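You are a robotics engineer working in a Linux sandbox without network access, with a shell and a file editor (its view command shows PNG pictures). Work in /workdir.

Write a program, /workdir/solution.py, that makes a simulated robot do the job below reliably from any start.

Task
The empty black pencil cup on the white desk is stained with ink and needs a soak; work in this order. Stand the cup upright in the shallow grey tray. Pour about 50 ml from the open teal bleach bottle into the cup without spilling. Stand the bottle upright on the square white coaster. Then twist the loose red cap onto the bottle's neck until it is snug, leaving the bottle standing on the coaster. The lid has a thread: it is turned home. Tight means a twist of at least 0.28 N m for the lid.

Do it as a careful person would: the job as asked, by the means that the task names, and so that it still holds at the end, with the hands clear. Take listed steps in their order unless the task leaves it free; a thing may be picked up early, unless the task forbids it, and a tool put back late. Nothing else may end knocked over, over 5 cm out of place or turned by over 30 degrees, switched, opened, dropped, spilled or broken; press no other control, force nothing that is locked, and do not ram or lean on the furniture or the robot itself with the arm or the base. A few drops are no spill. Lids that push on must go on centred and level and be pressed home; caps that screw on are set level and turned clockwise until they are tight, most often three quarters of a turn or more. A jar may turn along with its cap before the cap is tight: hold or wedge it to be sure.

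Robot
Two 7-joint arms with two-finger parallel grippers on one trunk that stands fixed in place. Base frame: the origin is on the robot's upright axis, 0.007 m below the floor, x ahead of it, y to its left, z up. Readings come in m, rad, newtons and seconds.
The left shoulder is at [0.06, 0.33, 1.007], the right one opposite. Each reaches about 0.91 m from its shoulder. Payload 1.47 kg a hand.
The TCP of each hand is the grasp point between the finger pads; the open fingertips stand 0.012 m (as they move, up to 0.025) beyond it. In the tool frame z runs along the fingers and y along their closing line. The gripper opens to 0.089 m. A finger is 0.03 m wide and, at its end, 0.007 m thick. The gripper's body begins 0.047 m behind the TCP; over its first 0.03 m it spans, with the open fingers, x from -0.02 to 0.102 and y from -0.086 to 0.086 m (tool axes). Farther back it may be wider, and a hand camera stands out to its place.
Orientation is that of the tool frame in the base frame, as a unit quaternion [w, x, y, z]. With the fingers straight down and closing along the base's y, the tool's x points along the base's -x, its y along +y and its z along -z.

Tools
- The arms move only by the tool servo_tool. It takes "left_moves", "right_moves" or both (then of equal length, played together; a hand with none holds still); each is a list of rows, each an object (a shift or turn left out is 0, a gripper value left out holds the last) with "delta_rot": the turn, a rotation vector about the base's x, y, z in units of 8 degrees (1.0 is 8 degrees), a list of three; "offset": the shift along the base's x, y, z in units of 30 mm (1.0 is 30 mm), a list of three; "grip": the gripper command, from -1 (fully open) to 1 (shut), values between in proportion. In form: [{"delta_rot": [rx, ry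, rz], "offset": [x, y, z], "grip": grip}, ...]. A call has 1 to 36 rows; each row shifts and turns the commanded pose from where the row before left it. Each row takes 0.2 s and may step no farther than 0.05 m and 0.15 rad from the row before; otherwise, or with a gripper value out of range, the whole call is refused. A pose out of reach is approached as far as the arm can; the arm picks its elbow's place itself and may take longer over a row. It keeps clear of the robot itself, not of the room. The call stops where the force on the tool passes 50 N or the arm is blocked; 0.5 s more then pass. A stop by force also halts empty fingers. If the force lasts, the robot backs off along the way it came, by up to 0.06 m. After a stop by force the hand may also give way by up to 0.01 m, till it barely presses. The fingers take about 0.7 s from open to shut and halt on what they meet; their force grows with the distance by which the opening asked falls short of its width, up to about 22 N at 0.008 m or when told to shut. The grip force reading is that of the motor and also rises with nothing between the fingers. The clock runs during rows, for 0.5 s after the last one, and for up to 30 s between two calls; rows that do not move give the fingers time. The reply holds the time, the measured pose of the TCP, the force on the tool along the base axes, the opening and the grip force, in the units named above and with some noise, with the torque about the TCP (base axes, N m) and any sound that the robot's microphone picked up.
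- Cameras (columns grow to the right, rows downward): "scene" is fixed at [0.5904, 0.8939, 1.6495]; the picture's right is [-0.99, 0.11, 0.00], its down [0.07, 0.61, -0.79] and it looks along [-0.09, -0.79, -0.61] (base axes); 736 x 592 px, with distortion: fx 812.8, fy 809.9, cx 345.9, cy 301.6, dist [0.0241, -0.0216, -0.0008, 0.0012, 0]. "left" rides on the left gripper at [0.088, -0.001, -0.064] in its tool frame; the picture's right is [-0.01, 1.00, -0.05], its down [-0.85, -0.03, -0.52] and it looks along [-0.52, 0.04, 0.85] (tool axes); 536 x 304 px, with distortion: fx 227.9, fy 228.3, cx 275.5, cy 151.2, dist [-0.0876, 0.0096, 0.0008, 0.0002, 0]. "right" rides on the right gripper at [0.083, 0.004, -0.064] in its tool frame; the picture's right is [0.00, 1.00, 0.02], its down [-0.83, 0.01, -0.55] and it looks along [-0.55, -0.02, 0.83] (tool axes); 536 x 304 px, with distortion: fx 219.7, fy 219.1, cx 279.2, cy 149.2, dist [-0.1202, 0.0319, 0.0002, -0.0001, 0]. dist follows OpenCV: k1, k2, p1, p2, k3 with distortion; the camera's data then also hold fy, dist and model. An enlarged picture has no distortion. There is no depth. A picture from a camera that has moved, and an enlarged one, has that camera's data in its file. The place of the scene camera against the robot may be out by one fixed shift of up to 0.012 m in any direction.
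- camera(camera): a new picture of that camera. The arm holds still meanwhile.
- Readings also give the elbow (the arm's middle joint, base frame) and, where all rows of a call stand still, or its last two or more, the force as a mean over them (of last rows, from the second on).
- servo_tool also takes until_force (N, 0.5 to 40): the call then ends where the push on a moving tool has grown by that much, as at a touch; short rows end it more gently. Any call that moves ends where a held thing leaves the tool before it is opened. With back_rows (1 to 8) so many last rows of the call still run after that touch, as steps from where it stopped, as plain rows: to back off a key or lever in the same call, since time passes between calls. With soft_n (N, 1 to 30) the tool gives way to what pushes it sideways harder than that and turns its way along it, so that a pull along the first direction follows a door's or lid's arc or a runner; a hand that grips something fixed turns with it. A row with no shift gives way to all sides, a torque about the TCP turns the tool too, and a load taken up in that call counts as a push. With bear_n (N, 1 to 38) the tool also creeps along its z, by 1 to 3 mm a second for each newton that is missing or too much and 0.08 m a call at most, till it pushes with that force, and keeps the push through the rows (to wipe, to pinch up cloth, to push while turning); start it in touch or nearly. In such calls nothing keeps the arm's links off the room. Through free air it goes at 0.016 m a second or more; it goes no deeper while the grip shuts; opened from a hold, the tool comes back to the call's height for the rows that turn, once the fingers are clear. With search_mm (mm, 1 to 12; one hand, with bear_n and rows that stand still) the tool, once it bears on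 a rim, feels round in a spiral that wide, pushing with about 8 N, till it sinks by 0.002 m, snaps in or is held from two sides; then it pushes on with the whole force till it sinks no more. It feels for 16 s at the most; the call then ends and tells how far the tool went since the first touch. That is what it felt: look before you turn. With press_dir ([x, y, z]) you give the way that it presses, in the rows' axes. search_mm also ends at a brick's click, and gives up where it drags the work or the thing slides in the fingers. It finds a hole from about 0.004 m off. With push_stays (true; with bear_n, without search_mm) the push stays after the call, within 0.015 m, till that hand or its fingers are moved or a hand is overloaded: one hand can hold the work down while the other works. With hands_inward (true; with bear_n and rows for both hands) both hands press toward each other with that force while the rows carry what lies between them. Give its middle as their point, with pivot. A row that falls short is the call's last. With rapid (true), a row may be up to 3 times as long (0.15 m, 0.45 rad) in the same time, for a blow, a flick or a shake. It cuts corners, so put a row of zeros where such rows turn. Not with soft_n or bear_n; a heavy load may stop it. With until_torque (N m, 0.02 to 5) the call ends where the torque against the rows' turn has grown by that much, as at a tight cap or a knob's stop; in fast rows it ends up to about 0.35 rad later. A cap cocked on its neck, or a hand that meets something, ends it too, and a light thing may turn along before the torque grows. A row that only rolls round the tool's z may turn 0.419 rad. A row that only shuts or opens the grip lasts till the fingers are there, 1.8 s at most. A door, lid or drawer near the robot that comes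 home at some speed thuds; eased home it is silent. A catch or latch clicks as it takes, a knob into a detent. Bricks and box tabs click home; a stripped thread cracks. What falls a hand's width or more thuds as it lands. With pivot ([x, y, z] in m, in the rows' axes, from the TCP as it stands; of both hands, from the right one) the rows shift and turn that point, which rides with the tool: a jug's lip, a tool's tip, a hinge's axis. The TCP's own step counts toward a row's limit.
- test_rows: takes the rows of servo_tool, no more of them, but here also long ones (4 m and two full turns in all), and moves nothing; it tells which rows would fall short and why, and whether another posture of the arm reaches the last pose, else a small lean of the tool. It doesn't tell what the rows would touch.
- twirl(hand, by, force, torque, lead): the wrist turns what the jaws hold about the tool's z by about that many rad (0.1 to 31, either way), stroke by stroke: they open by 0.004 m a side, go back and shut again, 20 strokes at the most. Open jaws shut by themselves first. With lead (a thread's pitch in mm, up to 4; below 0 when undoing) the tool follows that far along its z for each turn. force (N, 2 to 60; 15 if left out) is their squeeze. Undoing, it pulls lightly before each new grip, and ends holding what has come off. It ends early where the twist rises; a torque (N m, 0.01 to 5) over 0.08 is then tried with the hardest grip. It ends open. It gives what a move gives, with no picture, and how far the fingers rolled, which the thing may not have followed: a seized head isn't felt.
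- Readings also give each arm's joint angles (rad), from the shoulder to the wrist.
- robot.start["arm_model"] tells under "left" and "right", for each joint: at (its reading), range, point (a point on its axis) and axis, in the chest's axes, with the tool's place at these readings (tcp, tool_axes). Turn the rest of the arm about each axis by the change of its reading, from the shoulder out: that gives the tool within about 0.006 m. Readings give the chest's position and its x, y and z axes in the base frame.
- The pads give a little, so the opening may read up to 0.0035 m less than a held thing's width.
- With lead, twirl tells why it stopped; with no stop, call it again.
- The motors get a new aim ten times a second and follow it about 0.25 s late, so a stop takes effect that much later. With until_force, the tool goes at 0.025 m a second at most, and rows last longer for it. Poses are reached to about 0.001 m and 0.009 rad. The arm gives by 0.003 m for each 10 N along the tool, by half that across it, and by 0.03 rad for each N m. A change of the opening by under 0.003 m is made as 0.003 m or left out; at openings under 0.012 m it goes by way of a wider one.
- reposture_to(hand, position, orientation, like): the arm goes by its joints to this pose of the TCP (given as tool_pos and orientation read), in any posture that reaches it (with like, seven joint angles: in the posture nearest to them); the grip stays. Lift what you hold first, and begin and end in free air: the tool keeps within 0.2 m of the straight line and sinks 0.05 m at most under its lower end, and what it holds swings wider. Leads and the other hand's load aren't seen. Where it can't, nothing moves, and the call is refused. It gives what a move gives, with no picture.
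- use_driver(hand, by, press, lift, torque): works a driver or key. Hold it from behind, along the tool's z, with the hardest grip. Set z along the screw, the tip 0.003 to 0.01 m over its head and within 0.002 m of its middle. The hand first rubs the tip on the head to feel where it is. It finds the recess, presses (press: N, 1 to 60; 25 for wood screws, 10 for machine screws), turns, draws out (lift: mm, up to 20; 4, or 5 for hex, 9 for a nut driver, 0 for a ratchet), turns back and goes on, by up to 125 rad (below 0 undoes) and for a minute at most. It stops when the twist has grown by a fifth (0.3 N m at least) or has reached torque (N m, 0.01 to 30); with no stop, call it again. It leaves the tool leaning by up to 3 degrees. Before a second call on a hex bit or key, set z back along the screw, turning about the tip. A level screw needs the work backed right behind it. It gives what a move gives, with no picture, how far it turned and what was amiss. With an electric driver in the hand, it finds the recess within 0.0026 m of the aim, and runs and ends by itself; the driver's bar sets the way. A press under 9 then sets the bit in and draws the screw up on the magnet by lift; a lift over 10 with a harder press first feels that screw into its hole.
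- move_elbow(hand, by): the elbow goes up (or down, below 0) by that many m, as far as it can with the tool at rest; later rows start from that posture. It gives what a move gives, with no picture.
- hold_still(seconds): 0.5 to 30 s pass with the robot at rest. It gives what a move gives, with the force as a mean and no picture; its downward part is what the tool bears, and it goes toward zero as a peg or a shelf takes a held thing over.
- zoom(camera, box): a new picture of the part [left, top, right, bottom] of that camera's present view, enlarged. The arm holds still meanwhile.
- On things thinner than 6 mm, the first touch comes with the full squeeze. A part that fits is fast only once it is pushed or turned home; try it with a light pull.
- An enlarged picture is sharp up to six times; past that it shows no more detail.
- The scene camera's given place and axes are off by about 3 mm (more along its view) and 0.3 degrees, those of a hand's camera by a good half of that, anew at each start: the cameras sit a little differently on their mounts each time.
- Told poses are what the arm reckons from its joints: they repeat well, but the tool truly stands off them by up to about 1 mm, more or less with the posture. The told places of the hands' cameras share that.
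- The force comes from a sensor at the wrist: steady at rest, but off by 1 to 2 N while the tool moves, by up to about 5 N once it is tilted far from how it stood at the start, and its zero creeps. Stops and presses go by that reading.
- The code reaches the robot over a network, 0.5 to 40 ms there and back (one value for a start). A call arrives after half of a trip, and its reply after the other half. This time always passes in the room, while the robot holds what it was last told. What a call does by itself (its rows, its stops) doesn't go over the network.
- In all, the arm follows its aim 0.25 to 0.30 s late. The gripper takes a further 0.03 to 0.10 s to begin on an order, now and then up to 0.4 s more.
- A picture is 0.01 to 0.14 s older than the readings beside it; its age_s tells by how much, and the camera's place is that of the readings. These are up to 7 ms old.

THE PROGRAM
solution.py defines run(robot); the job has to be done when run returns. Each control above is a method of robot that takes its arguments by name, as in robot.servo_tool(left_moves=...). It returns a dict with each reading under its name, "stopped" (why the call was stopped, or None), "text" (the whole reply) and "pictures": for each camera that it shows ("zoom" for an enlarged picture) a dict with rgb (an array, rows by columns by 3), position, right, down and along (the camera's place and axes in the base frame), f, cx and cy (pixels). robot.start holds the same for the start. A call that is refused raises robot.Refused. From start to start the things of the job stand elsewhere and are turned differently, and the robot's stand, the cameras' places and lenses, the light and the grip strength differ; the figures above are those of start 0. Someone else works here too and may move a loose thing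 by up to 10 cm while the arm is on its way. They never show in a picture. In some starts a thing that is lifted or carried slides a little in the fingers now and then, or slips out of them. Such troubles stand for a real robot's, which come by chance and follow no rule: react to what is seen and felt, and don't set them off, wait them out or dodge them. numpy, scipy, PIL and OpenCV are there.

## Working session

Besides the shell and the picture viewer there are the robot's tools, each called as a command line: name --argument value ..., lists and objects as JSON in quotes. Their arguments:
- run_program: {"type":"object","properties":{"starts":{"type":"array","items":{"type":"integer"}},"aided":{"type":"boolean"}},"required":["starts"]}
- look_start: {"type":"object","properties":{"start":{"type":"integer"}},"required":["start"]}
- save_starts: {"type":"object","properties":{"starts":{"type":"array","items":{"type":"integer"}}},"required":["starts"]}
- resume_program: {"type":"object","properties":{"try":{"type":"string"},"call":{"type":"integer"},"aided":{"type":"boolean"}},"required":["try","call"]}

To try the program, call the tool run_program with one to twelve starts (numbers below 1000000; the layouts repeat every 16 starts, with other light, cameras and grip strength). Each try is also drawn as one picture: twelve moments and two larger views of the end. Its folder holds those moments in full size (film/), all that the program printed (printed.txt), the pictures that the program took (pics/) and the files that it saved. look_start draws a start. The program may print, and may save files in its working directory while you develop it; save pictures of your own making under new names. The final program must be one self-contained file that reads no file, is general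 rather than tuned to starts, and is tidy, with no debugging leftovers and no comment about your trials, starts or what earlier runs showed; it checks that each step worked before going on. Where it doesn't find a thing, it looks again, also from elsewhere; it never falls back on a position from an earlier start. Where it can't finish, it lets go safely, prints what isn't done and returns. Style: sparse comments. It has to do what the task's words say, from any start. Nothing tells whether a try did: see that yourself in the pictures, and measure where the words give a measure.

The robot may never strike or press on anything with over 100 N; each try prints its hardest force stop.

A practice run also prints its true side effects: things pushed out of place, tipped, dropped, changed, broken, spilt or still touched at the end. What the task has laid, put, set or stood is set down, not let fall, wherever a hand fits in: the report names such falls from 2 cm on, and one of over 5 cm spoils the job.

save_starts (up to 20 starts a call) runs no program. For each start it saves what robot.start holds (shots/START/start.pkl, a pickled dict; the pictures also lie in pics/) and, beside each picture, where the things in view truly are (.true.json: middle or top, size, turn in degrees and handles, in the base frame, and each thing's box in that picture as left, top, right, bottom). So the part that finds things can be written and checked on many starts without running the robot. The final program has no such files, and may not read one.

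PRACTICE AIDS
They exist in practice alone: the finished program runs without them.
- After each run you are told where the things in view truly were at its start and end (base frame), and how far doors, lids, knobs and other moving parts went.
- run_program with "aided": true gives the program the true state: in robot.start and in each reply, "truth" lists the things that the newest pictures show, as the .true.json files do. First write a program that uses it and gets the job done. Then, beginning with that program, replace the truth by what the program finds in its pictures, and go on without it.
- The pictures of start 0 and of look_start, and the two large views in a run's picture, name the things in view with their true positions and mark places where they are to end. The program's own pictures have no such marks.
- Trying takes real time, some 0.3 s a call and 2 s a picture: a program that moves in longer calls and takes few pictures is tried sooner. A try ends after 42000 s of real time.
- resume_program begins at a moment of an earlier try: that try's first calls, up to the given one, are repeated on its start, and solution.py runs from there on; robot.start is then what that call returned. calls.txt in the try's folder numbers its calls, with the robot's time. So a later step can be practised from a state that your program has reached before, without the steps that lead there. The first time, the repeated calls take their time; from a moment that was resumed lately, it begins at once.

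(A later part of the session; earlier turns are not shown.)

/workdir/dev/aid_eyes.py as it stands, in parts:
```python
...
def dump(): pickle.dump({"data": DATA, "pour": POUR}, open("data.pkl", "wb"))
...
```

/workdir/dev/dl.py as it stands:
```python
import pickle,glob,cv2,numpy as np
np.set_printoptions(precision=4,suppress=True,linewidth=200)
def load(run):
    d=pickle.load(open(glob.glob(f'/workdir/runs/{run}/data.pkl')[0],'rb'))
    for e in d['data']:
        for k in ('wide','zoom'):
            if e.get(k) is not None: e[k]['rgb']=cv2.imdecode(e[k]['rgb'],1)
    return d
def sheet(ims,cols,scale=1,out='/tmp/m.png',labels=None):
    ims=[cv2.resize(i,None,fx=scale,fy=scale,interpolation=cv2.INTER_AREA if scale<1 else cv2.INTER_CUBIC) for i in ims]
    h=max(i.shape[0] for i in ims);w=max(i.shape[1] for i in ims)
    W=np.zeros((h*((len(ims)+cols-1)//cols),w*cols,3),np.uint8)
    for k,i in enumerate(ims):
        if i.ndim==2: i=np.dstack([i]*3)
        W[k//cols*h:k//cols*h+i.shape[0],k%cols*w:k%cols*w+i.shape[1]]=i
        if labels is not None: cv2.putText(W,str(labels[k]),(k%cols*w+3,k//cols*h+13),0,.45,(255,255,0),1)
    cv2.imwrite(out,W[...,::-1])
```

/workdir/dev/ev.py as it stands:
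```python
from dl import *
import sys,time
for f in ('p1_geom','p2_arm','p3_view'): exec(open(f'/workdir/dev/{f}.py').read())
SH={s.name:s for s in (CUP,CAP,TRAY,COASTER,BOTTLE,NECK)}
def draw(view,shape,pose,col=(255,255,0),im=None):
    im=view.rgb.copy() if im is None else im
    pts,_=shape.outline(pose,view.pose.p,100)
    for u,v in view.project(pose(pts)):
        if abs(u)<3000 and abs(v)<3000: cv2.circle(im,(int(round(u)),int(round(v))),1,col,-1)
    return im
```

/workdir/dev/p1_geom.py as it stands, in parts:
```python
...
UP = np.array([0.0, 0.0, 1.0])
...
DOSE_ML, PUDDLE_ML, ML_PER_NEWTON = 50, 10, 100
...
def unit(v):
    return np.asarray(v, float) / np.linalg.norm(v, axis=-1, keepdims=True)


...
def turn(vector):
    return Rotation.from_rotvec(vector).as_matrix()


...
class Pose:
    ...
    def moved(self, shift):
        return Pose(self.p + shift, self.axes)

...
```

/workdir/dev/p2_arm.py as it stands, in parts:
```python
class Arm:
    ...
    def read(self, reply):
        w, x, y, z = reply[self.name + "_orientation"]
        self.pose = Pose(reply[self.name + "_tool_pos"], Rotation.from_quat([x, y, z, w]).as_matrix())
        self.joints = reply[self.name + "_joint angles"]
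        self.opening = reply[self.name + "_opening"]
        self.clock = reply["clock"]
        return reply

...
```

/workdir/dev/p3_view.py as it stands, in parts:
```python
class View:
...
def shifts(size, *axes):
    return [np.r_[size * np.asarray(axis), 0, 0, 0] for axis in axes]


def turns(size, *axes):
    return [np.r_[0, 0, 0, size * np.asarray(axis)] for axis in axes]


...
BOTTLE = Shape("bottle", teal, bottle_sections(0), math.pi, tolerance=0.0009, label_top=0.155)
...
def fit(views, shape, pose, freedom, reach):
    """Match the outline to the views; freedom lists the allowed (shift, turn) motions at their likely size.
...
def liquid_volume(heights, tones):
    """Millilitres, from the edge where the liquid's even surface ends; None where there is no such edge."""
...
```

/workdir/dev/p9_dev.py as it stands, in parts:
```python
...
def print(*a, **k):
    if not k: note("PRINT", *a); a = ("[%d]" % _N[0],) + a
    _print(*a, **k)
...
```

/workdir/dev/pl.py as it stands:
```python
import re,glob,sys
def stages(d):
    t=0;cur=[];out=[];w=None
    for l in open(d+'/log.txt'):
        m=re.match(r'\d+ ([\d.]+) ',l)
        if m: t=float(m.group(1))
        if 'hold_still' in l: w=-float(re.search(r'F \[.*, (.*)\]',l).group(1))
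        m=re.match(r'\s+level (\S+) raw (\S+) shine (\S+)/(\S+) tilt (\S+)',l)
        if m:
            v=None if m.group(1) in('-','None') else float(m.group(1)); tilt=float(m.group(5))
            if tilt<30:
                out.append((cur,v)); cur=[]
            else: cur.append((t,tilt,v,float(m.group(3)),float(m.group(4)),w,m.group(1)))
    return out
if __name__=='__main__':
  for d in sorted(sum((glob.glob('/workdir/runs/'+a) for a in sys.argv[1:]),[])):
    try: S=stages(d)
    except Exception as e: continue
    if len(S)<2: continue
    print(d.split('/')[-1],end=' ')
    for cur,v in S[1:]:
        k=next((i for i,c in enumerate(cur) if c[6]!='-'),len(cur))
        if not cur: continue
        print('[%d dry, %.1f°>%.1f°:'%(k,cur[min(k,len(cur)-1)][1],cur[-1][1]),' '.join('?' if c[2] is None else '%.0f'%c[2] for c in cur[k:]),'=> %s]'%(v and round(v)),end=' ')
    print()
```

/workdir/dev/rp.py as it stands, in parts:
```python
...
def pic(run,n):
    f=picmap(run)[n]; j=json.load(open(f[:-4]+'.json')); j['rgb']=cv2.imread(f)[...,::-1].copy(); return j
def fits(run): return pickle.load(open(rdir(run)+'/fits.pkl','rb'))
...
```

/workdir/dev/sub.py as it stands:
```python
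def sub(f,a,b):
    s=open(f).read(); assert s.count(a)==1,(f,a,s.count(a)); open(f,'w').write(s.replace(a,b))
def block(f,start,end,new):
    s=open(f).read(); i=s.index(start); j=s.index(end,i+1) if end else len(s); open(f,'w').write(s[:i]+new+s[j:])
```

```bash
cd /workdir/dev; python3 - <<'E'
from sub import *
block('p5_job.py',"                # The stream ruffles the surface;","                wait = (goal",'''                # A strong stream ruffles the surface, which then reads too low or not at all.
                lapse = left.clock - since
                flow = ((liquid_volume(*wall) or 0.0) - self.poured) / lapse
                flow = STREAM_FLOW if flow < -1.5 or self.poured == PUDDLE_ML else np.clip(flow, 0.3, 8)
                self.poured, rate = self.poured + flow * lapse, max(1.0, (rate + flow) / 2)
''')
E
sed -n '/def trickle/,/too little runs/p' p5_job.py | sed -n '18,32p'; grep -n "stand_bottle" ../runs/035_start21/log.txt | head -1; awk '$1>=172 && $1<=200 && $1 ~ /^[0-9]+$/ {p=1} $1==201{p=0} p' ../runs/035_start21/log.txt | cut -c1-170 | head -70
```

```text
                raise Setback("the cup has moved")
            wall = cup_wall(view, cup, (5, 45))
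            wet = wet or floor_shine(*wall, 60) > self.dry + 0.5
            if self.pooled(wall) or self.poured > 2 * PUDDLE_ML:
                if self.poured < PUDDLE_ML:
                    self.poured, rate = PUDDLE_ML, 3.0
                # A strong stream ruffles the surface, which then reads too low or not at all.
                lapse = left.clock - since
                flow = ((liquid_volume(*wall) or 0.0) - self.poured) / lapse
                flow = STREAM_FLOW if flow < -1.5 or self.poured == PUDDLE_ML else np.clip(flow, 0.3, 8)
                self.poured, rate = self.poured + flow * lapse, max(1.0, (rate + flow) / 2)
                wait = (goal - self.poured) / rate - 0.2
                if wait < 1.5:
                    return time.sleep(max(wait, 0))
            elif len(weights) > 5 and (np.mean(weights[:-3]) - np.mean(weights[-3:])) * ML_PER_NEWTON > DOSE_ML:
309:155 151.9   left=1 [0.5657, -0.1002, 0.9041] open 0.0667 F [-0.2, 0.5, -2.4]   stand_bottle>tip
172 167.9   right=14 until_force=5 [0.6767, -0.2337, 0.7828] open 0.0515 F [0.0, -0.3, 0.3]   stand_bottle>take_cap>pick_cap>approach
173  zoom right stand_bottle>take_cap>pick_cap>approach>confirm>look
    fit#172 cap share 0.86 [ 0.6864 -0.2339  0.7499] yaw 1 tilt 0.0 d [ 0.9 -0.1  0.1] ERR [-0.6  0.1  0.9] yaw -0 tilt 0.0/0
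174 169.4   right=1 [0.6769, -0.2338, 0.7828] open 0.0356 F [0.09, -0.2, 0.35]   stand_bottle>take_cap>pick_cap
175 172.0   right=10 [0.6232, -0.2338, 0.9123] open 0.0356 F [0.0, -0.3, -0.5]   stand_bottle>take_cap>pick_cap
      TRUE moved lid [0.633, -0.234, 0.893] -94.0 0
176 172.7   left=1 [0.566, -0.1004, 0.9049] open 0.0667 F [-0.4, 0.2, -2.4]   stand_bottle>tip
177 174.8   right=8 [0.5155, -0.2679, 1.1555] open 0.0356 F [0.2, 0.3, -0.4]   stand_bottle>watch
      TRUE moved lid [0.526, -0.268, 1.136] -91.0 0
178  camera right stand_bottle>find>look
    fit#175 coaster share 0.98 [ 0.5679 -0.21    0.7503] yaw 77 tilt 0.0 d [0.4 0.4 0.5] ERR [-3.1  2.   0.8] yaw -0 tilt 0.0/0
    fit#176 coaster share 0.54 [ 0.5388 -0.2027  0.7499] yaw 77 tilt 0.0 d [-1.2  0.2  0.1] ERR [-32.2   9.3   0.4] yaw -0 tilt 0.0/0
    fit#177 coaster share 0.47 [ 0.5737 -0.1829  0.7501] yaw 78 tilt 0.0 d [-1.3 -2.5  0.4] ERR [ 2.7 29.1  0.6] yaw 1 tilt 0.0/0
    fit#178 coaster share 0.38 [ 0.5287 -0.1715  0.7497] yaw 74 tilt 0.0 d [-1.3  1.4 -0.1] ERR [-42.3  40.5   0.2] yaw -3 tilt 0.0/0
179 cpu2.3 zoom right stand_bottle>find>look
    fit#179 coaster share 1.00 [ 0.5679 -0.2115  0.7504] yaw 77 tilt 0.0 d [-0.  -1.4  0.1] ERR [-3.1  0.5  0.9] yaw 0 tilt 0.0/0
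180  zoom right stand_bottle>check_load
    fit#182 bottle share 0.42 [ 0.5658 -0.0947  0.772 ] yaw -16 tilt 1.2 d [-0.6  1.1 -3.2] ERR [-2.   5.8  5.5] yaw 5 tilt 1.2/2
    fit#183 bottle share 0.59 [ 0.5648 -0.0809  0.776 ] yaw -15 tilt 6.2 d [-1.5  2.4  0.1] ERR [-2.8  6.1  8.7] yaw 6 tilt 6.2/2
    fit#184 bottle share 0.48 [ 0.569  -0.0813  0.7748] yaw -15 tilt 6.7 d [-0.9  2.2 -1.2] ERR [-2.6  5.9  7.4] yaw 6 tilt 6.7/2
181 180.3   left=12 [0.5706, -0.2177, 0.9042] open 0.0667 F [-0.4, 0.4, -2.3]   stand_bottle
      TRUE moved bleach bottle [0.569, -0.218, 0.897] -27.0 6
182 181.4   right=3 [0.516, -0.3714, 1.1551] open 0.0356 F [-0.1, -0.1, -0.2]   stand_bottle>watch
      TRUE moved lid [0.526, -0.372, 1.136] -96.0 0
183  zoom right stand_bottle>check_load
    fit#185 bottle share 0.54 [ 0.5705 -0.2097  0.7733] yaw -22 tilt 0.8 d [ 1.4  1.2 -0.7] ERR [-0.2  7.5  6.8] yaw 5 tilt 0.8/7
    fit#186 bottle share 0.48 [ 0.57   -0.206   0.7762] yaw -21 tilt 1.9 d [1.1 1.9 2.1] ERR [-0.5  7.9  9.6] yaw 6 tilt 1.9/7
    fit#187 bottle share 0.49 [ 0.5678 -0.2054  0.7757] yaw -21 tilt 1.8 d [0.1 2.3 1.6] ERR [-1.4  8.4  9.1] yaw 6 tilt 1.8/7
184  zoom right stand_bottle>check_coaster
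    fit#188 coaster share 0.00 [ 0.5679 -0.2115  0.7498] yaw 77 tilt 0.0 d [0. 0. 0.] ERR [-3.1  0.5  0.3] yaw 0 tilt 0.0/0
185  camera right stand_bottle>check_coaster
    fit#191 coaster share 0.22 [ 0.6503 -0.074   0.7497] yaw 7 tilt 0.0 d [-2.6 -2.6 -0. ] ERR [ 79.3 138.    0.2] yaw 20 tilt 0.0/0
    fit#192 coaster share 0.13 [ 0.654  -0.2315  0.7498] yaw 85 tilt 0.0 d [ 1.1 -0.1  0. ] ERR [ 83.  -19.5   0.3] yaw 8 tilt 0.0/0
    fit#193 coaster share 0.17 [ 0.6381 -0.0756  0.7497] yaw 6 tilt 0.0 d [ 0.3 -1.7 -0. ] ERR [ 67.1 136.4   0.2] yaw 19 tilt 0.0/0
    fit#194 coaster share 0.32 [ 0.5421 -0.2444  0.7498] yaw 91 tilt 0.0 d [-0.8  2.1  0. ] ERR [-28.9 -32.4   0.3] yaw 14 tilt 0.0/0
186 cpu0.8 zoom right stand_bottle>check_coaster
    fit#195 coaster share 0.29 [ 0.5425 -0.2423  0.7497] yaw 91 tilt 0.0 d [ 0.5  2.1 -0. ] ERR [-28.5 -30.3   0.2] yaw 14 tilt 0.0/0
    fit#196 coaster share 0.22 [ 0.5432 -0.2431  0.7498] yaw 91 tilt 0.0 d [1.1 1.3 0. ] ERR [-27.8 -31.1   0.3] yaw 14 tilt 0.0/0
187  zoom right stand_bottle>check_coaster
    fit#198 coaster share 0.21 [ 0.6509 -0.0786  0.7498] yaw 3 tilt 0.0 d [ 0.6 -4.6  0. ] ERR [ 79.9 133.4   0.3] yaw 16 tilt 0.0/0
    fit#199 coaster share 0.14 [ 0.653  -0.0742  0.7497] yaw 11 tilt 0.0 d [ 2.7 -0.2 -0. ] ERR [ 82.  137.8   0.2] yaw 24 tilt 0.0/0
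    fit#200 coaster share 0.19 [ 0.6508 -0.0786  0.7498] yaw 3 tilt 0.0 d [ 0.6 -4.6  0. ] ERR [ 79.8 133.4   0.3] yaw 16 tilt 0.0/0
188 183.4   left=1 [0.5696, -0.2191, 0.8997] open 0.0667 F [-0.6, 0.5, -2.4]   stand_bottle
      TRUE moved bleach bottle [0.568, -0.219, 0.893] -27.0 7
189 184.6   left=11 until_force=3.5 [0.5701, -0.2194, 0.8968] open 0.0667 F [-0.5, -0.2, -0.3] STOP stopped in row 4 (left hand): the force on the tool changed by as much
      TRUE moved bleach bottle [0.569, -0.22, 0.89] -27.0 7
190 185.3   left=1 [0.5685, -0.2188, 0.899] open 0.0667 F [-0.5, -0.1, -2.6]   stand_bottle
      TRUE moved bleach bottle [0.567, -0.219, 0.892] -28.0 7
PRINT Setback: the bottle did not come down where expected.
191 186.4  hold_still seconds=0.5 [0.5688, -0.2187, 0.8995] open 0.0667 F [-0.28, 0.19, -2.38]   recover
192 187.4  hold_still seconds=0.5 [0.5687, -0.2186, 0.8997] open 0.0667 F [-0.26, 0.2, -2.38]   recover
193 189.2   left=6 [0.5739, -0.0852, 0.9056] open 0.0667 F [-0.3, 0.4, -2.4]   stand_bottle>tip
      TRUE moved bleach bottle [0.573, -0.085, 0.899] -21.0 2
194 190.5   right=3 [0.5147, -0.2679, 1.155] open 0.0356 F [-0.1, -0.2, 0.0]   stand_bottle>watch
      TRUE moved lid [0.525, -0.267, 1.135] -91.0 1
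195  zoom right stand_bottle>find>look
    fit#201 coaster share 1.00 [ 0.5673 -0.2111  0.7498] yaw 77 tilt 0.0 d [-0.6  0.3  0. ] ERR [-3.7  0.9  0.3] yaw 0 tilt 0.0/0
196  zoom right stand_bottle>check_load
    fit#204 bottle share 0.55 [ 0.5746 -0.0624  0.7774] yaw -13 tilt 6.8 d [-0.7  0.9  1. ] ERR [-1.4  7.5  8.9] yaw 8 tilt 6.8/2
    fit#206 bottle share 0.49 [ 0.5709 -0.0617  0.776 ] yaw -14 tilt 6.6 d [-2.4  1.7 -0.2] ERR [-3.   8.3  7.7] yaw 7 tilt 6.6/2
197 193.9   left=13 [0.5695, -0.2196, 0.9052] open 0.0667 F [-0.4, 0.5, -2.4]   stand_bottle
      TRUE moved bleach bottle [0.568, -0.22, 0.898] -27.0 7
198 195.0   right=3 [0.5153, -0.3715, 1.1561] open 0.0353 F [0.1, 0.1, 0.2]   stand_bottle>watch
      TRUE moved lid [0.526, -0.372, 1.137] -97.0 0
199  zoom right stand_bottle>check_load
    fit#207 bottle share 0.60 [ 0.569  -0.2083  0.7741] yaw -19 tilt 1.2 d [ 1.2  0.7 -1.2] ERR [0.2 9.1 7.6] yaw 8 tilt 1.2/7
    fit#209 bottle share 0.53 [ 0.5603 -0.2042  0.7686] yaw -20 tilt 3.9 d [-2.6  0.1 -6.9] ERR [-3.1  8.2  1.8] yaw 7 tilt 3.9/7
200  zoom right stand_bottle>check_coaster
    fit#210 coaster share 0.10 [ 0.5708 -0.2096  0.7497] yaw 75 tilt 0.0 d [ 3.5  1.5 -0. ] ERR [-0.2  2.4  0.2] yaw -2 tilt 0.0/0
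    fit#211 coaster share 0.00 [ 0.5673 -0.2111  0.7498] yaw 77 tilt 0.0 d [0. 0. 0.] ERR [-3.7  0.9  0.3] yaw 0 tilt 0.0/0
```

```bash
cd /workdir/dev; python3 rp.py 3 0.9 035_start21:180 f182 f183 183 f185 f204 && echo ok; grep -E "fit#.*(bottle|neck)" ../runs/035_start21/log.txt | sed -n '1,400p' | awk '/bottle/' | cut -c1-140 | head -30
```

```text
ok
    fit#2 bottle share 0.82 [ 0.5426 -0.0928  0.7488] yaw 36 tilt 0.0 d [ 2.6  1.5 -1.2] ERR [-2.4  1.2 -0.7] yaw -0 tilt 0.0/0
    fit#4 bottle share 0.43 [ 0.5546 -0.0959  0.7501] yaw 130 tilt 0.0 d [-0.4 -1.6  0.1] ERR [ 9.6 -1.9  0.6] yaw -86 tilt 0.0/0
    fit#5 bottle share 0.66 [ 0.5458 -0.0973  0.7494] yaw 13 tilt 0.0 d [-9.2  2.  -0.6] ERR [ 0.8 -3.3 -0.1] yaw -23 tilt 0.0/0
    fit#6 bottle share 0.99 [ 0.5418 -0.0932  0.7478] yaw 37 tilt 0.0 d [-0.8 -0.4 -1.1] ERR [-3.2  0.8 -1.7] yaw 1 tilt 0.0/0
    fit#9 bottle share 0.95 [ 0.5424 -0.0927  0.7493] yaw 36 tilt 0.0 d [ 0.6  0.4 -0.7] ERR [-2.6  1.3 -0.2] yaw 0 tilt 0.0/0
    fit#12 bottle share 0.83 [ 0.5425 -0.0925  0.7495] yaw 37 tilt 0.0 d [ 0.1  0.2 -0.5] ERR [-2.5  1.5 -0. ] yaw 1 tilt 0.0/0
    fit#54 bottle share 0.90 [ 0.5426 -0.0936  0.7493] yaw 37 tilt 0.0 d [ 0.1 -1.1 -0.5] ERR [-2.4  0.4 -0.2] yaw 1 tilt 0.0/0
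    fit#57 bottle share 0.93 [ 0.5426 -0.0945  0.7497] yaw 37 tilt 0.0 d [ 0.  -0.9 -0.1] ERR [-2.4 -0.5  0.2] yaw 1 tilt 0.0/0
    fit#60 bottle share 0.79 [ 0.5423 -0.0951  0.7495] yaw 36 tilt 0.0 d [-0.3 -0.6 -0.2] ERR [-2.7 -1.1  0. ] yaw -0 tilt 0.0/0
    fit#63 bottle share 1.00 [ 0.5435 -0.0947  0.7491] yaw -16 tilt 0.0 d [ 0.8 -1.1 -0.7] ERR [-1.5  0.3 -0.4] yaw 1 tilt 0.0/0
    fit#66 bottle share 0.99 [ 0.5431 -0.0951  0.7491] yaw -16 tilt 0.0 d [-0.3 -0.4 -0.6] ERR [-1.9 -0.1 -0.4] yaw 1 tilt 0.0/0
    fit#69 bottle share 0.99 [ 0.5431 -0.0952  0.7491] yaw -16 tilt 0.0 d [-0.  -0.1 -0.7] ERR [-1.9 -0.2 -0.4] yaw 1 tilt 0.0/0
    fit#72 bottle share 0.99 [ 0.5432 -0.0953  0.749 ] yaw -16 tilt 0.0 d [ 0.1 -0.1 -0.7] ERR [-1.8 -0.3 -0.5] yaw 1 tilt 0.0/0
    fit#75 bottle share 0.99 [ 0.5432 -0.0951  0.749 ] yaw -16 tilt 0.0 d [-0.   0.1 -0.7] ERR [-1.8 -0.1 -0.5] yaw 1 tilt 0.0/0
    fit#78 bottle share 0.71 [ 0.5426 -0.0944  0.7698] yaw -17 tilt 0.9 d [ 0.1  2.  -5.2] ERR [-2.5  2.5 -4.8] yaw -0 tilt 0.9/0
    fit#80 bottle share 0.64 [ 0.5384 -0.0769  0.7884] yaw -16 tilt 6.6 d [-1.9  4.2 12.7] ERR [-4.3  3.3 13. ] yaw 1 tilt 6.6/0
    fit#85 bottle share 0.68 [ 0.5216 -0.1812  0.8299] yaw -16 tilt 73.8 d [2.2 3.  0.2] ERR [-0.4 -0.6 -2.5] yaw 0 tilt 73.8/73
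    fit#125 bottle share 0.76 [ 0.517  -0.1932  0.8457] yaw -16 tilt 80.3 d [ 1.4 -4.7 -1.3] ERR [ 0.3 -0.5 -3.2] yaw 0 tilt 80.3/79
    fit#182 bottle share 0.42 [ 0.5658 -0.0947  0.772 ] yaw -16 tilt 1.2 d [-0.6  1.1 -3.2] ERR [-2.   5.8  5.5] yaw 5 tilt 1.2/2
    fit#183 bottle share 0.59 [ 0.5648 -0.0809  0.776 ] yaw -15 tilt 6.2 d [-1.5  2.4  0.1] ERR [-2.8  6.1  8.7] yaw 6 tilt 6.2/2
    fit#184 bottle share 0.48 [ 0.569  -0.0813  0.7748] yaw -15 tilt 6.7 d [-0.9  2.2 -1.2] ERR [-2.6  5.9  7.4] yaw 6 tilt 6.7/2
    fit#185 bottle share 0.54 [ 0.5705 -0.2097  0.7733] yaw -22 tilt 0.8 d [ 1.4  1.2 -0.7] ERR [-0.2  7.5  6.8] yaw 5 tilt 0.8/7
    fit#186 bottle share 0.48 [ 0.57   -0.206   0.7762] yaw -21 tilt 1.9 d [1.1 1.9 2.1] ERR [-0.5  7.9  9.6] yaw 6 tilt 1.9/7
    fit#187 bottle share 0.49 [ 0.5678 -0.2054  0.7757] yaw -21 tilt 1.8 d [0.1 2.3 1.6] ERR [-1.4  8.4  9.1] yaw 6 tilt 1.8/7
    fit#204 bottle share 0.55 [ 0.5746 -0.0624  0.7774] yaw -13 tilt 6.8 d [-0.7  0.9  1. ] ERR [-1.4  7.5  8.9] yaw 8 tilt 6.8/2
    fit#206 bottle share 0.49 [ 0.5709 -0.0617  0.776 ] yaw -14 tilt 6.6 d [-2.4  1.7 -0.2] ERR [-3.   8.3  7.7] yaw 7 tilt 6.6/2
    fit#207 bottle share 0.60 [ 0.569  -0.2083  0.7741] yaw -19 tilt 1.2 d [ 1.2  0.7 -1.2] ERR [0.2 9.1 7.6] yaw 8 tilt 1.2/7
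    fit#209 bottle share 0.53 [ 0.5603 -0.2042  0.7686] yaw -20 tilt 3.9 d [-2.6  0.1 -6.9] ERR [-3.1  8.2  1.8] yaw 7 tilt 3.9/7
    fit#226 bottle share 0.52 [ 0.5738 -0.061   0.7763] yaw -12 tilt 6.8 d [-1.1  0.1 -0.8] ERR [-2.1  8.9  6.9] yaw 9 tilt 6.8/2
    fit#227 bottle share 0.45 [ 0.57   -0.0589  0.7728] yaw -13 tilt 8.1 d [-3.4 -0.8 -4.7] ERR [-4.3  7.7  3. ] yaw 8 tilt 8.1/2
```

View /tmp/m.png

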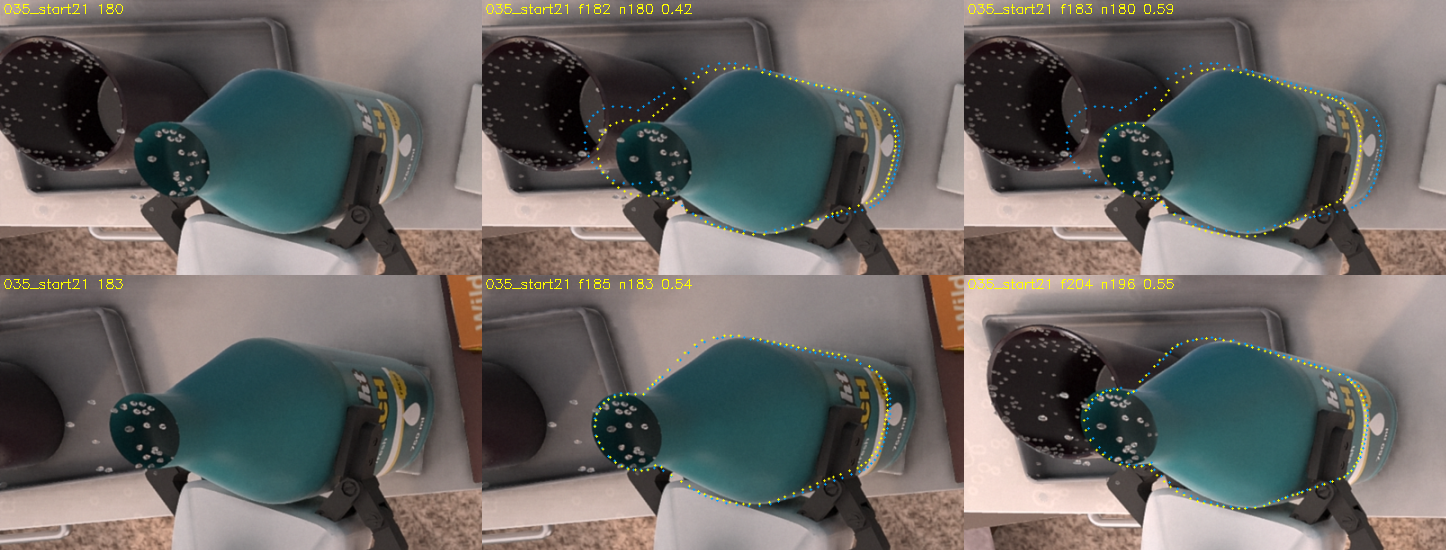

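```bash
cd /workdir/dev; cat ev.py | head -30; awk '$1>=120 && $1<=156 && $1 ~ /^[0-9]+$/ {p=1} $1==157{p=0} p' ../runs/035_start21/log.txt | grep -E "TRUE|neck|tip|bottle" | cut -c1-150 | tail -22; python3 - <<'E'
import pickle
f=pickle.load(open('/workdir/runs/035_start21/fits.pkl','rb'))
print(f[183]['truth'])
E
```

```text
from dl import *
import sys,time
for f in ('p1_geom','p2_arm','p3_view'): exec(open(f'/workdir/dev/{f}.py').read())
SH={s.name:s for s in (CUP,CAP,TRAY,COASTER,BOTTLE,NECK)}
def draw(view,shape,pose,col=(255,255,0),im=None):
    im=view.rgb.copy() if im is None else im
    pts,_=shape.outline(pose,view.pose.p,100)
    for u,v in view.project(pose(pts)):
        if abs(u)<3000 and abs(v)<3000: cv2.circle(im,(int(round(u)),int(round(v))),1,col,-1)
    return im
    fit#119 neck share 0.77 [ 0.5159 -0.19    0.8916] yaw -16 tilt 93.9 d [ 1.  -2.7  0.1] ERR [-0.8  0.3 -2.3] yaw -0 tilt 93.9/93
125 126.8   left=19 [0.5627, -0.0977, 0.9078] open 0.0673 F [-0.5, 0.3, -2.8]   pour>tip
      TRUE moved bleach bottle [0.567, -0.098, 0.903] -17.0 0
129 128.4   left=1 [0.5624, -0.0967, 0.9075] open 0.0673 F [-0.1, 0.4, -2.8]   pour>tip
130 132.2   left=16 [0.5499, -0.0628, 0.8726] open 0.0673 F [-0.4, 0.7, -2.9]   pour>tip
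      TRUE moved bleach bottle [0.552, -0.068, 0.871] -16.0 79
    fit#125 bottle share 0.76 [ 0.517  -0.1932  0.8457] yaw -16 tilt 80.3 d [ 1.4 -4.7 -1.3] ERR [ 0.3 -0.5 -3.2] yaw 0 tilt 80.3/79
132 134.8   left=10 [0.5494, -0.0545, 0.887] open 0.0673 F [-0.3, 0.2, -2.8]   pour>trickle>tip
      TRUE moved bleach bottle [0.551, -0.06, 0.886] -14.0 92
      TRUE moved bleach bottle [0.549, -0.056, 0.887] -13.0 93
    fit#129 neck share 0.65 [ 0.5121 -0.1788  0.8936] yaw -15 tilt 94.3 d [-4.7  8.9 -0.4] ERR [-2.2  2.6 -3.3] yaw 0 tilt 94.3/93
      TRUE moved bleach bottle [0.554, -0.064, 0.888] -13.0 93
    fit#131 neck share 0.71 [ 0.5165 -0.1875  0.8948] yaw -15 tilt 94.3 d [-0.4 -0.1  0. ] ERR [-2.8  2.9 -3.1] yaw 0 tilt 94.3/93
    fit#133 neck share 0.71 [ 0.5168 -0.1886  0.8949] yaw -15 tilt 94.3 d [-0.1 -1.1  0.1] ERR [-2.5  1.9 -3.1] yaw 0 tilt 94.3/93
    fit#135 neck share 0.70 [ 0.5161 -0.1873  0.8965] yaw -15 tilt 94.9 d [-0.4 -0.2  0. ] ERR [-2.9  3.  -2.7] yaw 0 tilt 94.9/93
    fit#137 neck share 0.70 [ 0.5161 -0.1871  0.8965] yaw -15 tilt 94.9 d [-0.5 -0.1  0. ] ERR [-3.   3.2 -2.7] yaw 0 tilt 94.9/93
151 150.3   left=19 [0.5667, -0.1012, 0.9049] open 0.0667 F [-0.5, 0.0, -2.5]   pour>tip
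      TRUE moved bleach bottle [0.566, -0.101, 0.898] -21.0 2
155 151.9   left=1 [0.5657, -0.1002, 0.9041] open 0.0667 F [-0.2, 0.5, -2.4]   stand_bottle>tip
156 155.2   right=10 [0.6477, -0.2953, 1.1546] open 0.0696 F [0.1, -0.2, -0.2]   stand_bottle>take_cap>pick_cap>watch
{'name': 'bleach bottle', 'centre': [0.565, -0.101, 0.898], 'size': [0.088, 0.07, 0.263], 'yaw': -21.0, 'tilt': 2, 'foot_top_z': [0.764, 1.031], 'n': 180}
```

```bash
cd /workdir/dev; cat > e15.py <<'E'
"""held-bottle refits with simulated slides"""
from rp import *
import re
def cases():
    c='/tmp/held_bottle.pkl'
    if not os.path.exists(c):
        out=[]
        for d in sorted(glob.glob('/workdir/runs/0[23][569]_start*')):
            r=os.path.basename(d)
            if not os.path.exists(d+'/fits.pkl'): continue
            seen=set()
            for f in fits(r):
                if f['shape']=='BOTTLE' and f['where'].endswith('check_load') and f['n'] not in seen and f['truth'] and f['truth']['n']==f['n']:
                    seen.add(f['n'])
                    if r=='035_start21' and f['n']>180: continue
                    try: out.append((r,f,pic(r,f['n'])))
                    except Exception as e: pass
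        pickle.dump(out,open(c,'wb'))
    return pickle.load(open(c,'rb'))
def variants(x,y,z):
    return dict(old=shifts(0.02,x,z)+shifts(0.004,y)+turns(0.2,y)+turns(0.06,x,z),
      z01=shifts(0.02,x,z)+shifts(0.002,y)+turns(0.2,y)+turns(0.06,x)+turns(0.01,z),
      noz=shifts(0.02,x,z)+shifts(0.002,y)+turns(0.2,y)+turns(0.06,x),
      noyz=shifts(0.02,x,z)+turns(0.2,y)+turns(0.06,x),
      )
if __name__=='__main__':
  C=cases(); print(len(C)); rng=np.random.default_rng(0); R={}
  for r,f,p in C[::int(sys.argv[1])]+[c for c in C if c[0]=='035_start21' and c[1]['n']==180]:
    fr=f['freedom']; x=unit(fr[0][:3]); z=unit(fr[1][:3]); y=np.cross(z,x)
    g=Pose(*f['guess']); V=View(p); kind='tilted' if g.tilt>.5 else f['where'].split('>')[0]
    if not (r=='035_start21' and f['n']==180):
        m=g(UP*.135); g=Pose(m+x*rng.uniform(-.01,.01)+z*rng.uniform(-.008,.008),turn(y*rng.uniform(-.07,.07)+x*rng.uniform(-.08,.08)))@g.moved(-m)
    else: kind='s21'
    for k,fr in variants(x,y,z).items():
        q,s=max((fit([V],BOTTLE,g,fr,reach) for reach in (0.006,0.013,0.028)),key=lambda e:e[1])
        e=(q(UP*.1315)-f['truth']['centre'])*1e3
        R.setdefault((kind,k),[]).append([*e,math.degrees(q.tilt)-f['truth']['tilt'],s])
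  for k in sorted(R):
    a=np.array(R[k]); print(k,len(a),'rms',np.sqrt((a[:,:4]**2).mean(0)).round(1),'max',abs(a[:,:4]).max(0).round(1),'share',a[:,4].min().round(2),a[:,4].mean().round(2))
E
time python3 e15.py 1
```

```text
127
('pour', 'noyz') 26 rms [2.  1.1 3.7 0.7] max [4.5 2.5 8.3 2.7] share 0.55 0.68
('pour', 'noz') 26 rms [1.9 1.2 3.4 0.5] max [4.3 3.4 8.1 0.9] share 0.6 0.69
('pour', 'old') 26 rms [1.8 2.  3.5 1.1] max [3.9 4.6 7.9 2.3] share 0.64 0.75
('pour', 'z01') 26 rms [1.9 1.2 3.1 0.5] max [4.3 3.4 6.8 0.9] share 0.62 0.71
('s21', 'noyz') 2 rms [ 2.1  5.3 10.2  0.1] max [ 2.1  5.3 10.2  0.1] share 0.65 0.65
('s21', 'noz') 2 rms [2.1 4.7 8.7 0.1] max [2.1 4.7 8.7 0.1] share 0.66 0.66
('s21', 'old') 2 rms [ 2.4  6.4 10.2  4.3] max [ 2.4  6.4 10.2  4.3] share 0.61 0.61
('s21', 'z01') 2 rms [2.1 4.6 9.2 0.1] max [2.1 4.6 9.2 0.1] share 0.63 0.63
('stand_bottle', 'noyz') 48 rms [1.9 4.1 6.9 1.4] max [ 4.7  6.4 13.2  3.1] share 0.53 0.71
('stand_bottle', 'noz') 48 rms [1.9 4.1 6.7 1.4] max [ 4.8  6.8 12.   3.1] share 0.51 0.71
('stand_bottle', 'old') 48 rms [2. 4. 6. 2.] max [ 4.7  8.  14.8  6.3] share 0.43 0.72
('stand_bottle', 'z01') 48 rms [1.9 4.  6.4 1.4] max [ 4.8  6.6 11.9  3. ] share 0.56 0.72
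('tilted', 'noyz') 52 rms [1.8 1.8 2.5 1.6] max [3.8 5.9 4.9 3.5] share 0.57 0.7
('tilted', 'noz') 52 rms [1.7 1.6 2.4 1.6] max [3.6 5.2 4.1 3.5] share 0.58 0.71
('tilted', 'old') 52 rms [1.8 1.4 2.9 2. ] max [4.  4.7 4.8 4.4] share 0.59 0.72
('tilted', 'z01') 52 rms [1.7 1.6 2.4 1.6] max [3.6 5.1 4.1 3.5] share 0.58 0.71
real	0m41.780s
user	0m41.438s
sys	0m0.236s
```

```bash
cd /workdir/dev; python3 - <<'E'
from sub import *
sub('e15.py',"    if not (r=='035_start21' and f['n']==180):\n","""    m=g(UP*.1315); g=Pose(m+y*((f['truth']['centre']-m)@y+rng.uniform(-.001,.001)),turn(np.cross(g.axes[:,2],unit(g.axes[:,2]-y*(g.axes[:,2]@y)))))@g.moved(-m)
    if not (r=='035_start21' and f['n']==180):\n""")
sub('e15.py',"'rms',np","'mean',a[:,:4].mean(0).round(1),'rms',np")
E
time python3 e15.py 1
```

```text
127
('pour', 'noyz') 26 mean [-0.9  0.2  1.8  0.2] rms [2.  0.6 4.  0.5] max [ 4.4  1.4 11.3  1. ] share 0.5 0.67
('pour', 'noz') 26 mean [-0.9  0.1  2.   0.2] rms [2.  0.9 3.6 0.5] max [4.3 2.1 7.6 0.9] share 0.58 0.69
('pour', 'old') 26 mean [-0.7  1.3  0.1  1. ] rms [1.9 1.9 4.5 1.5] max [ 4.1  3.8 13.7  6.1] share 0.58 0.74
('pour', 'z01') 26 mean [-0.8  0.3  1.4  0.3] rms [2.  0.9 3.3 0.5] max [4.3 1.8 9.  0.9] share 0.62 0.71
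('s21', 'noyz') 2 mean [-3.5  1.   1.4 -1.1] rms [3.5 1.3 1.8 1.1] max [3.6 1.8 2.5 1.1] share 0.56 0.59
('s21', 'noz') 2 mean [-3.9 -0.6  3.7 -1.3] rms [3.9 0.9 3.9 1.3] max [4.1 1.2 4.6 1.4] share 0.61 0.64
('s21', 'old') 2 mean [-3.9 -2.2  5.6 -1.3] rms [3.9 2.2 5.7 1.3] max [3.9 2.6 6.2 1.3] share 0.65 0.65
('s21', 'z01') 2 mean [-3.7 -0.5  3.1 -1.2] rms [3.7 0.8 3.2 1.2] max [4.  1.2 4.1 1.3] share 0.64 0.65
('stand_bottle', 'noyz') 48 mean [-0.8  0.3  1.4 -0. ] rms [2.2 0.8 4.  0.9] max [7.6 2.  9.1 4.2] share 0.38 0.68
('stand_bottle', 'noz') 48 mean [-0.8  0.6  0.8  0. ] rms [2.1 1.1 3.1 0.8] max [7.6 3.  6.1 3.7] share 0.39 0.69
('stand_bottle', 'old') 48 mean [-0.6  2.1 -1.   0.3] rms [1.9 2.6 4.3 1.5] max [ 4.7  5.6 15.8  5. ] share 0.57 0.73
('stand_bottle', 'z01') 48 mean [-0.8  0.7  0.7 -0.1] rms [2.1 1.2 3.  0.8] max [7.6 2.9 5.8 3.7] share 0.39 0.7
('tilted', 'noyz') 52 mean [-0.2 -0.3 -0.2  0.2] rms [1.7 1.8 0.8 0.8] max [4.3 5.6 1.8 4.3] share 0.58 0.7
('tilted', 'noz') 52 mean [-0.1 -0.4 -0.5  0.2] rms [1.6 1.6 0.8 0.8] max [3.3 4.9 1.8 4.3] share 0.58 0.7
('tilted', 'old') 52 mean [ 0.3 -0.  -1.3  0.8] rms [1.6 1.4 1.6 1.1] max [3.3 4.1 3.2 2.5] share 0.59 0.72
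('tilted', 'z01') 52 mean [-0.1 -0.4 -0.5  0.2] rms [1.6 1.6 0.8 0.8] max [3.4 4.8 1.8 4.2] share 0.58 0.7
real	0m43.748s
user	0m41.411s
sys	0m2.503s
```

```bash
cd /workdir/dev; awk '$1>=152 && $1<=214 && $1 ~ /^[0-9]+$/ {p=1} $1==215{p=0} p' ../runs/035_start32/log.txt | grep -vE "fit#|zoom|camera" | cut -c1-220; grep -l "left the fingers\|left the tool\|leaves the tool\|slipped" ../runs/*/log.txt
```

```text
153 151.6   right=3 [0.7791, -0.1565, 0.8313] open 0.052 F [-0.3, -0.2, -0.1]   stand_bottle>take_cap>pick_cap>approach
155 152.4   right=1 [0.7808, -0.1568, 0.8282] open 0.052 F [0.1, 0.0, 0.7]   stand_bottle>take_cap>pick_cap>approach
156 155.8   right=14 until_force=5 [0.795, -0.1519, 0.7894] open 0.052 F [-0.1, -0.2, 0.3]   stand_bottle>take_cap>pick_cap>approach
158 157.6   right=1 [0.7949, -0.152, 0.7892] open 0.0352 F [-0.28, -0.21, 0.15]   stand_bottle>take_cap>pick_cap
159 159.1   right=10 [0.7679, -0.1612, 0.8624] open 0.0 F [-0.9, 0.1, 0.4] STOP stopped in row 6 (right hand): the held thing left the tool; the commanded pose is now the measured one  stand_bottle>take_cap>pick_cap
      TRUE moved lid [0.778, -0.153, 0.771] -113.0 0
PRINT Setback: the right arm did not arrive (stopped in row 6 (right hand): the held thing left the tool; the commanded pose is now the measured one).
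160 160.1  hold_still seconds=0.5 [0.6134, -0.0741, 0.9259] open 0.0672 F [-0.19, 0.13, -1.6]   recover
161 161.5   right=1 [0.768, -0.1612, 0.8621] open 0.052 F [-0.27, -0.14, 0.05]   recover
162 163.6   right=8 [0.7185, -0.179, 0.9927] open 0.052 F [-0.2, 0.0, -0.3]   recover
163 164.6  hold_still seconds=0.5 [0.6135, -0.074, 0.9259] open 0.0672 F [-0.26, 0.21, -1.53]   recover
164 165.4   left=1 [0.6135, -0.074, 0.9254] open 0.0672 F [-0.2, 0.2, -1.4]   stand_bottle>tip
165 167.3   right=6 [0.641, -0.2654, 1.1605] open 0.052 F [-0.3, -0.2, 0.5]   stand_bottle>take_cap>pick_cap>watch
168 169.3   right=4 [0.7186, -0.351, 1.1596] open 0.052 F [-0.2, 0.1, -0.5]   stand_bottle>take_cap>pick_cap>triangulate>watch
170 170.9   right=5 [0.7185, -0.1781, 1.16] open 0.052 F [-0.3, -0.4, 0.3]   stand_bottle>take_cap>pick_cap>triangulate>watch
175 171.9   right=1 [0.7182, -0.1775, 1.1597] open 0.052 F [-0.32, -0.24, 0.18]   stand_bottle>take_cap>pick_cap
176 174.6   right=7 [0.7218, -0.1738, 0.9206] open 0.052 F [-0.2, -0.3, 0.0]   stand_bottle>take_cap>pick_cap>approach
178 176.6   right=3 [0.7536, -0.1625, 0.8301] open 0.052 F [-0.3, -0.1, 0.0]   stand_bottle>take_cap>pick_cap>approach
180 177.5   right=1 [0.7547, -0.1614, 0.8272] open 0.052 F [-0.5, -0.1, 0.0]   stand_bottle>take_cap>pick_cap>approach
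181 180.8   right=14 until_force=5 [0.7691, -0.1581, 0.7898] open 0.052 F [-0.2, -0.1, 0.0]   stand_bottle>take_cap>pick_cap>approach
183 182.1   right=1 [0.7693, -0.1577, 0.7898] open 0.0352 F [-0.31, -0.09, 0.1]   stand_bottle>take_cap>pick_cap
184 184.3   right=10 [0.7285, -0.1732, 0.8949] open 0.0 F [-0.4, 0.0, -0.2] STOP stopped in row 9 (right hand): the held thing left the tool; the commanded pose is now the measured one  stand_bottle>take_cap>pick_cap
      TRUE moved lid [0.824, -0.194, 0.771] -97.0 180
PRINT Setback: the right arm did not arrive (stopped in row 9 (right hand): the held thing left the tool; the commanded pose is now the measured one).
185 185.3  hold_still seconds=0.5 [0.6135, -0.074, 0.9254] open 0.0672 F [-0.38, 0.08, -1.59]   recover
186 186.5   right=1 [0.7286, -0.1732, 0.8948] open 0.052 F [-0.21, -0.15, 0.02]   recover
187 188.8   right=8 [0.6785, -0.1913, 1.0246] open 0.052 F [-0.4, 0.0, 0.2]   recover
188 189.8  hold_still seconds=0.5 [0.6135, -0.074, 0.9254] open 0.0672 F [-0.48, 0.17, -1.45]   recover
189 190.5   left=1 [0.6135, -0.074, 0.9254] open 0.0672 F [-0.5, 0.2, -1.6]   stand_bottle>tip
190 192.8   right=5 [0.6413, -0.2654, 1.1599] open 0.052 F [-0.2, 0.0, 0.1]   stand_bottle>take_cap>pick_cap>watch
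194 195.5   right=5 [0.7379, -0.3879, 1.1556] open 0.052 F [-0.6, -0.1, 0.1]   stand_bottle>take_cap>pick_cap>triangulate>watch
196 197.1   right=5 [0.7369, -0.2194, 1.1564] open 0.052 F [-0.2, -0.9, -0.2]   stand_bottle>take_cap>pick_cap>triangulate>watch
201 199.1   right=1 [0.7374, -0.2194, 1.1562] open 0.052 F [-0.36, -0.05, 0.14]   stand_bottle>take_cap>pick_cap
202 201.2   right=7 [0.7672, -0.2149, 0.9197] open 0.052 F [-0.4, 0.0, -0.4]   stand_bottle>take_cap>pick_cap>approach
204 203.2   right=3 [0.8006, -0.2029, 0.833] open 0.052 F [-0.4, 0.0, 0.0]   stand_bottle>take_cap>pick_cap>approach
206 204.8   right=1 [0.8008, -0.2028, 0.8256] open 0.052 F [-0.2, -0.1, -0.1]   stand_bottle>take_cap>pick_cap>approach
207 208.0   right=13 until_force=5 [0.8149, -0.1974, 0.7893] open 0.052 F [-0.4, -0.1, 0.1]   stand_bottle>take_cap>pick_cap>approach
209 209.0   right=1 [0.8149, -0.1975, 0.7894] open 0.0357 F [-0.33, -0.1, 0.03]   stand_bottle>take_cap>pick_cap
210 211.7   right=10 [0.7649, -0.2154, 0.9185] open 0.0357 F [-0.3, 0.1, -0.1]   stand_bottle>take_cap>pick_cap
      TRUE moved lid [0.774, -0.212, 0.9] -97.0 180
211 213.2   left=5 [0.6137, -0.0036, 0.937] open 0.0672 F [-0.4, -0.2, -1.8]   stand_bottle>take_cap>topple_cap
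      TRUE moved bleach bottle [0.614, -0.004, 0.924] -16.0 2
212 216.0   right=10 [0.5588, -0.2379, 1.16] open 0.0 F [-0.3, -0.1, 0.3] STOP stopped in row 10 (right hand): the held thing left the tool; the commanded pose is now the measured one  stand_bottle>take_cap>topple_cap>wa
      extra {'heard': 'thud'}
      TRUE moved lid [0.496, -0.209, 0.77] -28.0 101
PRINT Setback: the right arm did not arrive (stopped in row 10 (right hand): the held thing left the tool; the commanded pose is now the measured one).
213 217.1  hold_still seconds=0.5 [0.6137, -0.0037, 0.9369] open 0.0672 F [-0.37, 0.08, -1.66]   recover
      extra {'heard': 'thud'}
214 218.1  hold_still seconds=0.5 [0.6137, -0.0037, 0.9369] open 0.0672 F [-0.4, 0.07, -1.67]   recover
../runs/026_start22/log.txt
../runs/029_start27/log.txt
../runs/030_start9/log.txt
../runs/033_start27/log.txt
../runs/035_start32/log.txt
```

```bash
cd /workdir/dev; for r in 026_start22 029_start27 030_start9 033_start27; do echo == $r; grep -B3 -A1 "left the tool; the commanded pose is now the measured one  " ../runs/$r/log.txt | grep -vE "fit#|zoom" | cut -c1-170; done; python3 - <<'E'
import pickle,glob,os,numpy as np
for d in sorted(glob.glob('/workdir/runs/0[23]*_start*')):
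    if not os.path.exists(d+'/fits.pkl'): continue
    F=pickle.load(open(d+'/fits.pkl','rb')); best={}
    for f in F:
        if f['where'].endswith(('check_load','aim_neck')):
            if f['n'] not in best or f['share']>best[f['n']]['share']: best[f['n']]=f
    o=[]
    for n,f in best.items():
        h={'CAP':.014,'CUP':.047}.get(f['shape'],.135)
        dd=(f['got'][0]+f['got'][1][:,2]*h)-(f['guess'][0]+f['guess'][1][:,2]*h)
        if np.linalg.norm(dd)>(.004 if h<.1 else .009) and f['share']>.4: o.append('%s@%d%s'%(f['shape'],n,(dd*1e3).round().astype(int).tolist()))
    if o: print(os.path.basename(d),*o[:6])
E
```

```text
== 026_start22
24 31.9   left=1 [0.8135, 0.093, 0.8524] open 0.0064 F [-0.27, 0.4, -0.01]   place_cup>take_cup
25 33.6   left=7 [0.7598, 0.0874, 0.8882] open 0.0 F [-0.3, 0.1, -0.1] STOP stopped in row 7 (left hand): the held thing left the tool; the commanded pose is now the meas
      TRUE moved pencil cup [0.798, 0.068, 0.796] -92.0 0
== 029_start27
150 157.5   right=1 [0.7745, -0.1252, 0.7786] open 0.0352 F [-0.22, -0.08, 0.17]   stand_bottle>take_cap
151 159.3   right=10 [0.7407, -0.138, 0.8726] open 0.0 F [-0.9, 0.0, 0.6] STOP stopped in row 8 (right hand): the held thing left the tool; the commanded pose is now the 
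      TRUE moved lid [0.795, -0.076, 0.76] 1.0 179
== 030_start9
31 37.0   left=9 [0.6049, 0.2321, 0.8907] open 0.0 F [-0.1, 0.0, -0.3] STOP stopped in row 9 (left hand): the held thing left the tool; the commanded pose is now the meas
      TRUE moved pencil cup [0.655, 0.164, 0.811] -103.0 17
== 033_start27
154 175.6   right=10 [0.7838, -0.1604, 0.8889] open 0.0284 F [0.0, -0.2, 0.0]   stand_bottle>take_cap>pick_cap
      extra {'heard': 'thud'}
      TRUE moved lid [0.794, -0.138, 0.786] -34.0 179
155 176.1   left=5 [0.599, -0.0214, 0.905] open 0.0675 F [0.2, -0.1, -3.4] STOP stopped in row 1 (right hand): the held thing left the tool; the commanded pose is now the
      TRUE moved lid [0.805, -0.112, 0.759] -42.0 180
022_start2 CUP@26[4, -1, -1]
022_start5 CUP@26[-3, -1, -5] NECK@100[5, 8, 0] CAP@200[1, -2, 4]
023_start4 BOTTLE@155[-6, 0, -15]
023_start8 BOTTLE@169[-2, 0, -12]
023_start9 BOTTLE@73[1, 0, -17]
026_start10 CUP@26[14, 2, -11]
026_start11 CUP@26[-4, -1, -2]
026_start14 CAP@153[2, 2, 4]
026_start17 BOTTLE@148[-2, 0, -12]
026_start19 CAP@194[1, 2, 4]
026_start22 BOTTLE@167[-2, 0, -9]
029_start20 CUP@43[5, 1, -2] BOTTLE@187[-1, 0, -9]
029_start21 BOTTLE@189[-2, -1, -18]
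029_start23 CUP@42[6, -1, -1] CUP@45[8, 4, -1]
029_start27 CUP@29[5, 0, -5] CAP@265[1, 1, 6]
029_start28 CAP@199[2, 1, 4]
029_start29 BOTTLE@68[3, 0, -22]
030_start12 CUP@30[3, 0, 3]
030_start23 CUP@26[4, -3, -2] CUP@29[3, 2, -1]
030_start9 CUP@26[0, -4, 0]
031_start20 CUP@67[4, -1, 5]
031_start22 CUP@46[-9, 0, 2] CUP@68[3, 2, 9]
031_start27 CUP@47[-3, 3, -7] CUP@69[6, 0, 4]
032_start22 CAP@262[1, 1, 6]
033_start27 CAP@284[-1, 2, 7]
034_start25 CUP@113[-4, -2, -1]
035_start21 CUP@25[1, 0, -7] CUP@28[4, 1, 2] NECK@135[-5, 9, 0]
035_start24 BOTTLE@168[-2, 0, -12]
035_start26 CUP@25[-4, -1, -2]
035_start30 BOTTLE@134[-5, -11, -3]
035_start32 CUP@25[-3, -2, -2] CUP@28[3, 0, 3]
035_start33 CUP@29[4, -1, -4]
035_start35 CUP@25[2, -3, 2]
035_start36 BOTTLE@66[0, -1, -22]
035_start39 CUP@25[4, -2, 0]
```

```bash
cd /workdir/dev; ls ../runs/035_start32 | grep -v state; python3 - <<'E'
import glob,re,os
for d in sorted(glob.glob('/workdir/runs/0[23]*_start*')):
    if not os.path.exists(d+'/log.txt'): continue
    L=open(d+'/log.txt').read().split('\n'); last=None;o=[]
    for i,l in enumerate(L):
        m=re.search(r'cap share \S+ \[ *(\S+) +(\S+) +(\S+) *\].*ERR \[ *(\S+) +(\S+) +(\S+) *\]',l)
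        if m: last=[float(m.group(k))-float(m.group(k+3))/1e3 for k in (1,2,3)]
        m=re.search(r'right=1 \[ *(\S+) +(\S+) +(\S+) *\] open (0.03\d+) .*(take_cap|pick_cap)$',l)
        if m and last:
            p=[float(m.group(k)) for k in (1,2,3)]
            slip=any('left the tool' in x for x in L[i:i+7])
            o.append('%s [%s]%s'%(m.group(4),' '.join('%.0f'%((a-b)*1e3) for a,b in zip(p,last)),' SLIP' if slip else ''))
    if o: print(os.path.basename(d),*o)
E
grep -n "^158 \|^159 \|^183 " ../runs/035_start32/calls.txt | cut -c1-400
```

```text
calls.txt
film
film.png
fits.pkl
log.txt
pics
printed.txt
solution.py
158:158 157.6 s servo_tool
159:159 159.1 s servo_tool
183:183 182.1 s servo_toolTraceback (most recent call last):
  File "<stdin>", line 10, in <module>
ValueError: could not convert string to float: '0.8077,'
```

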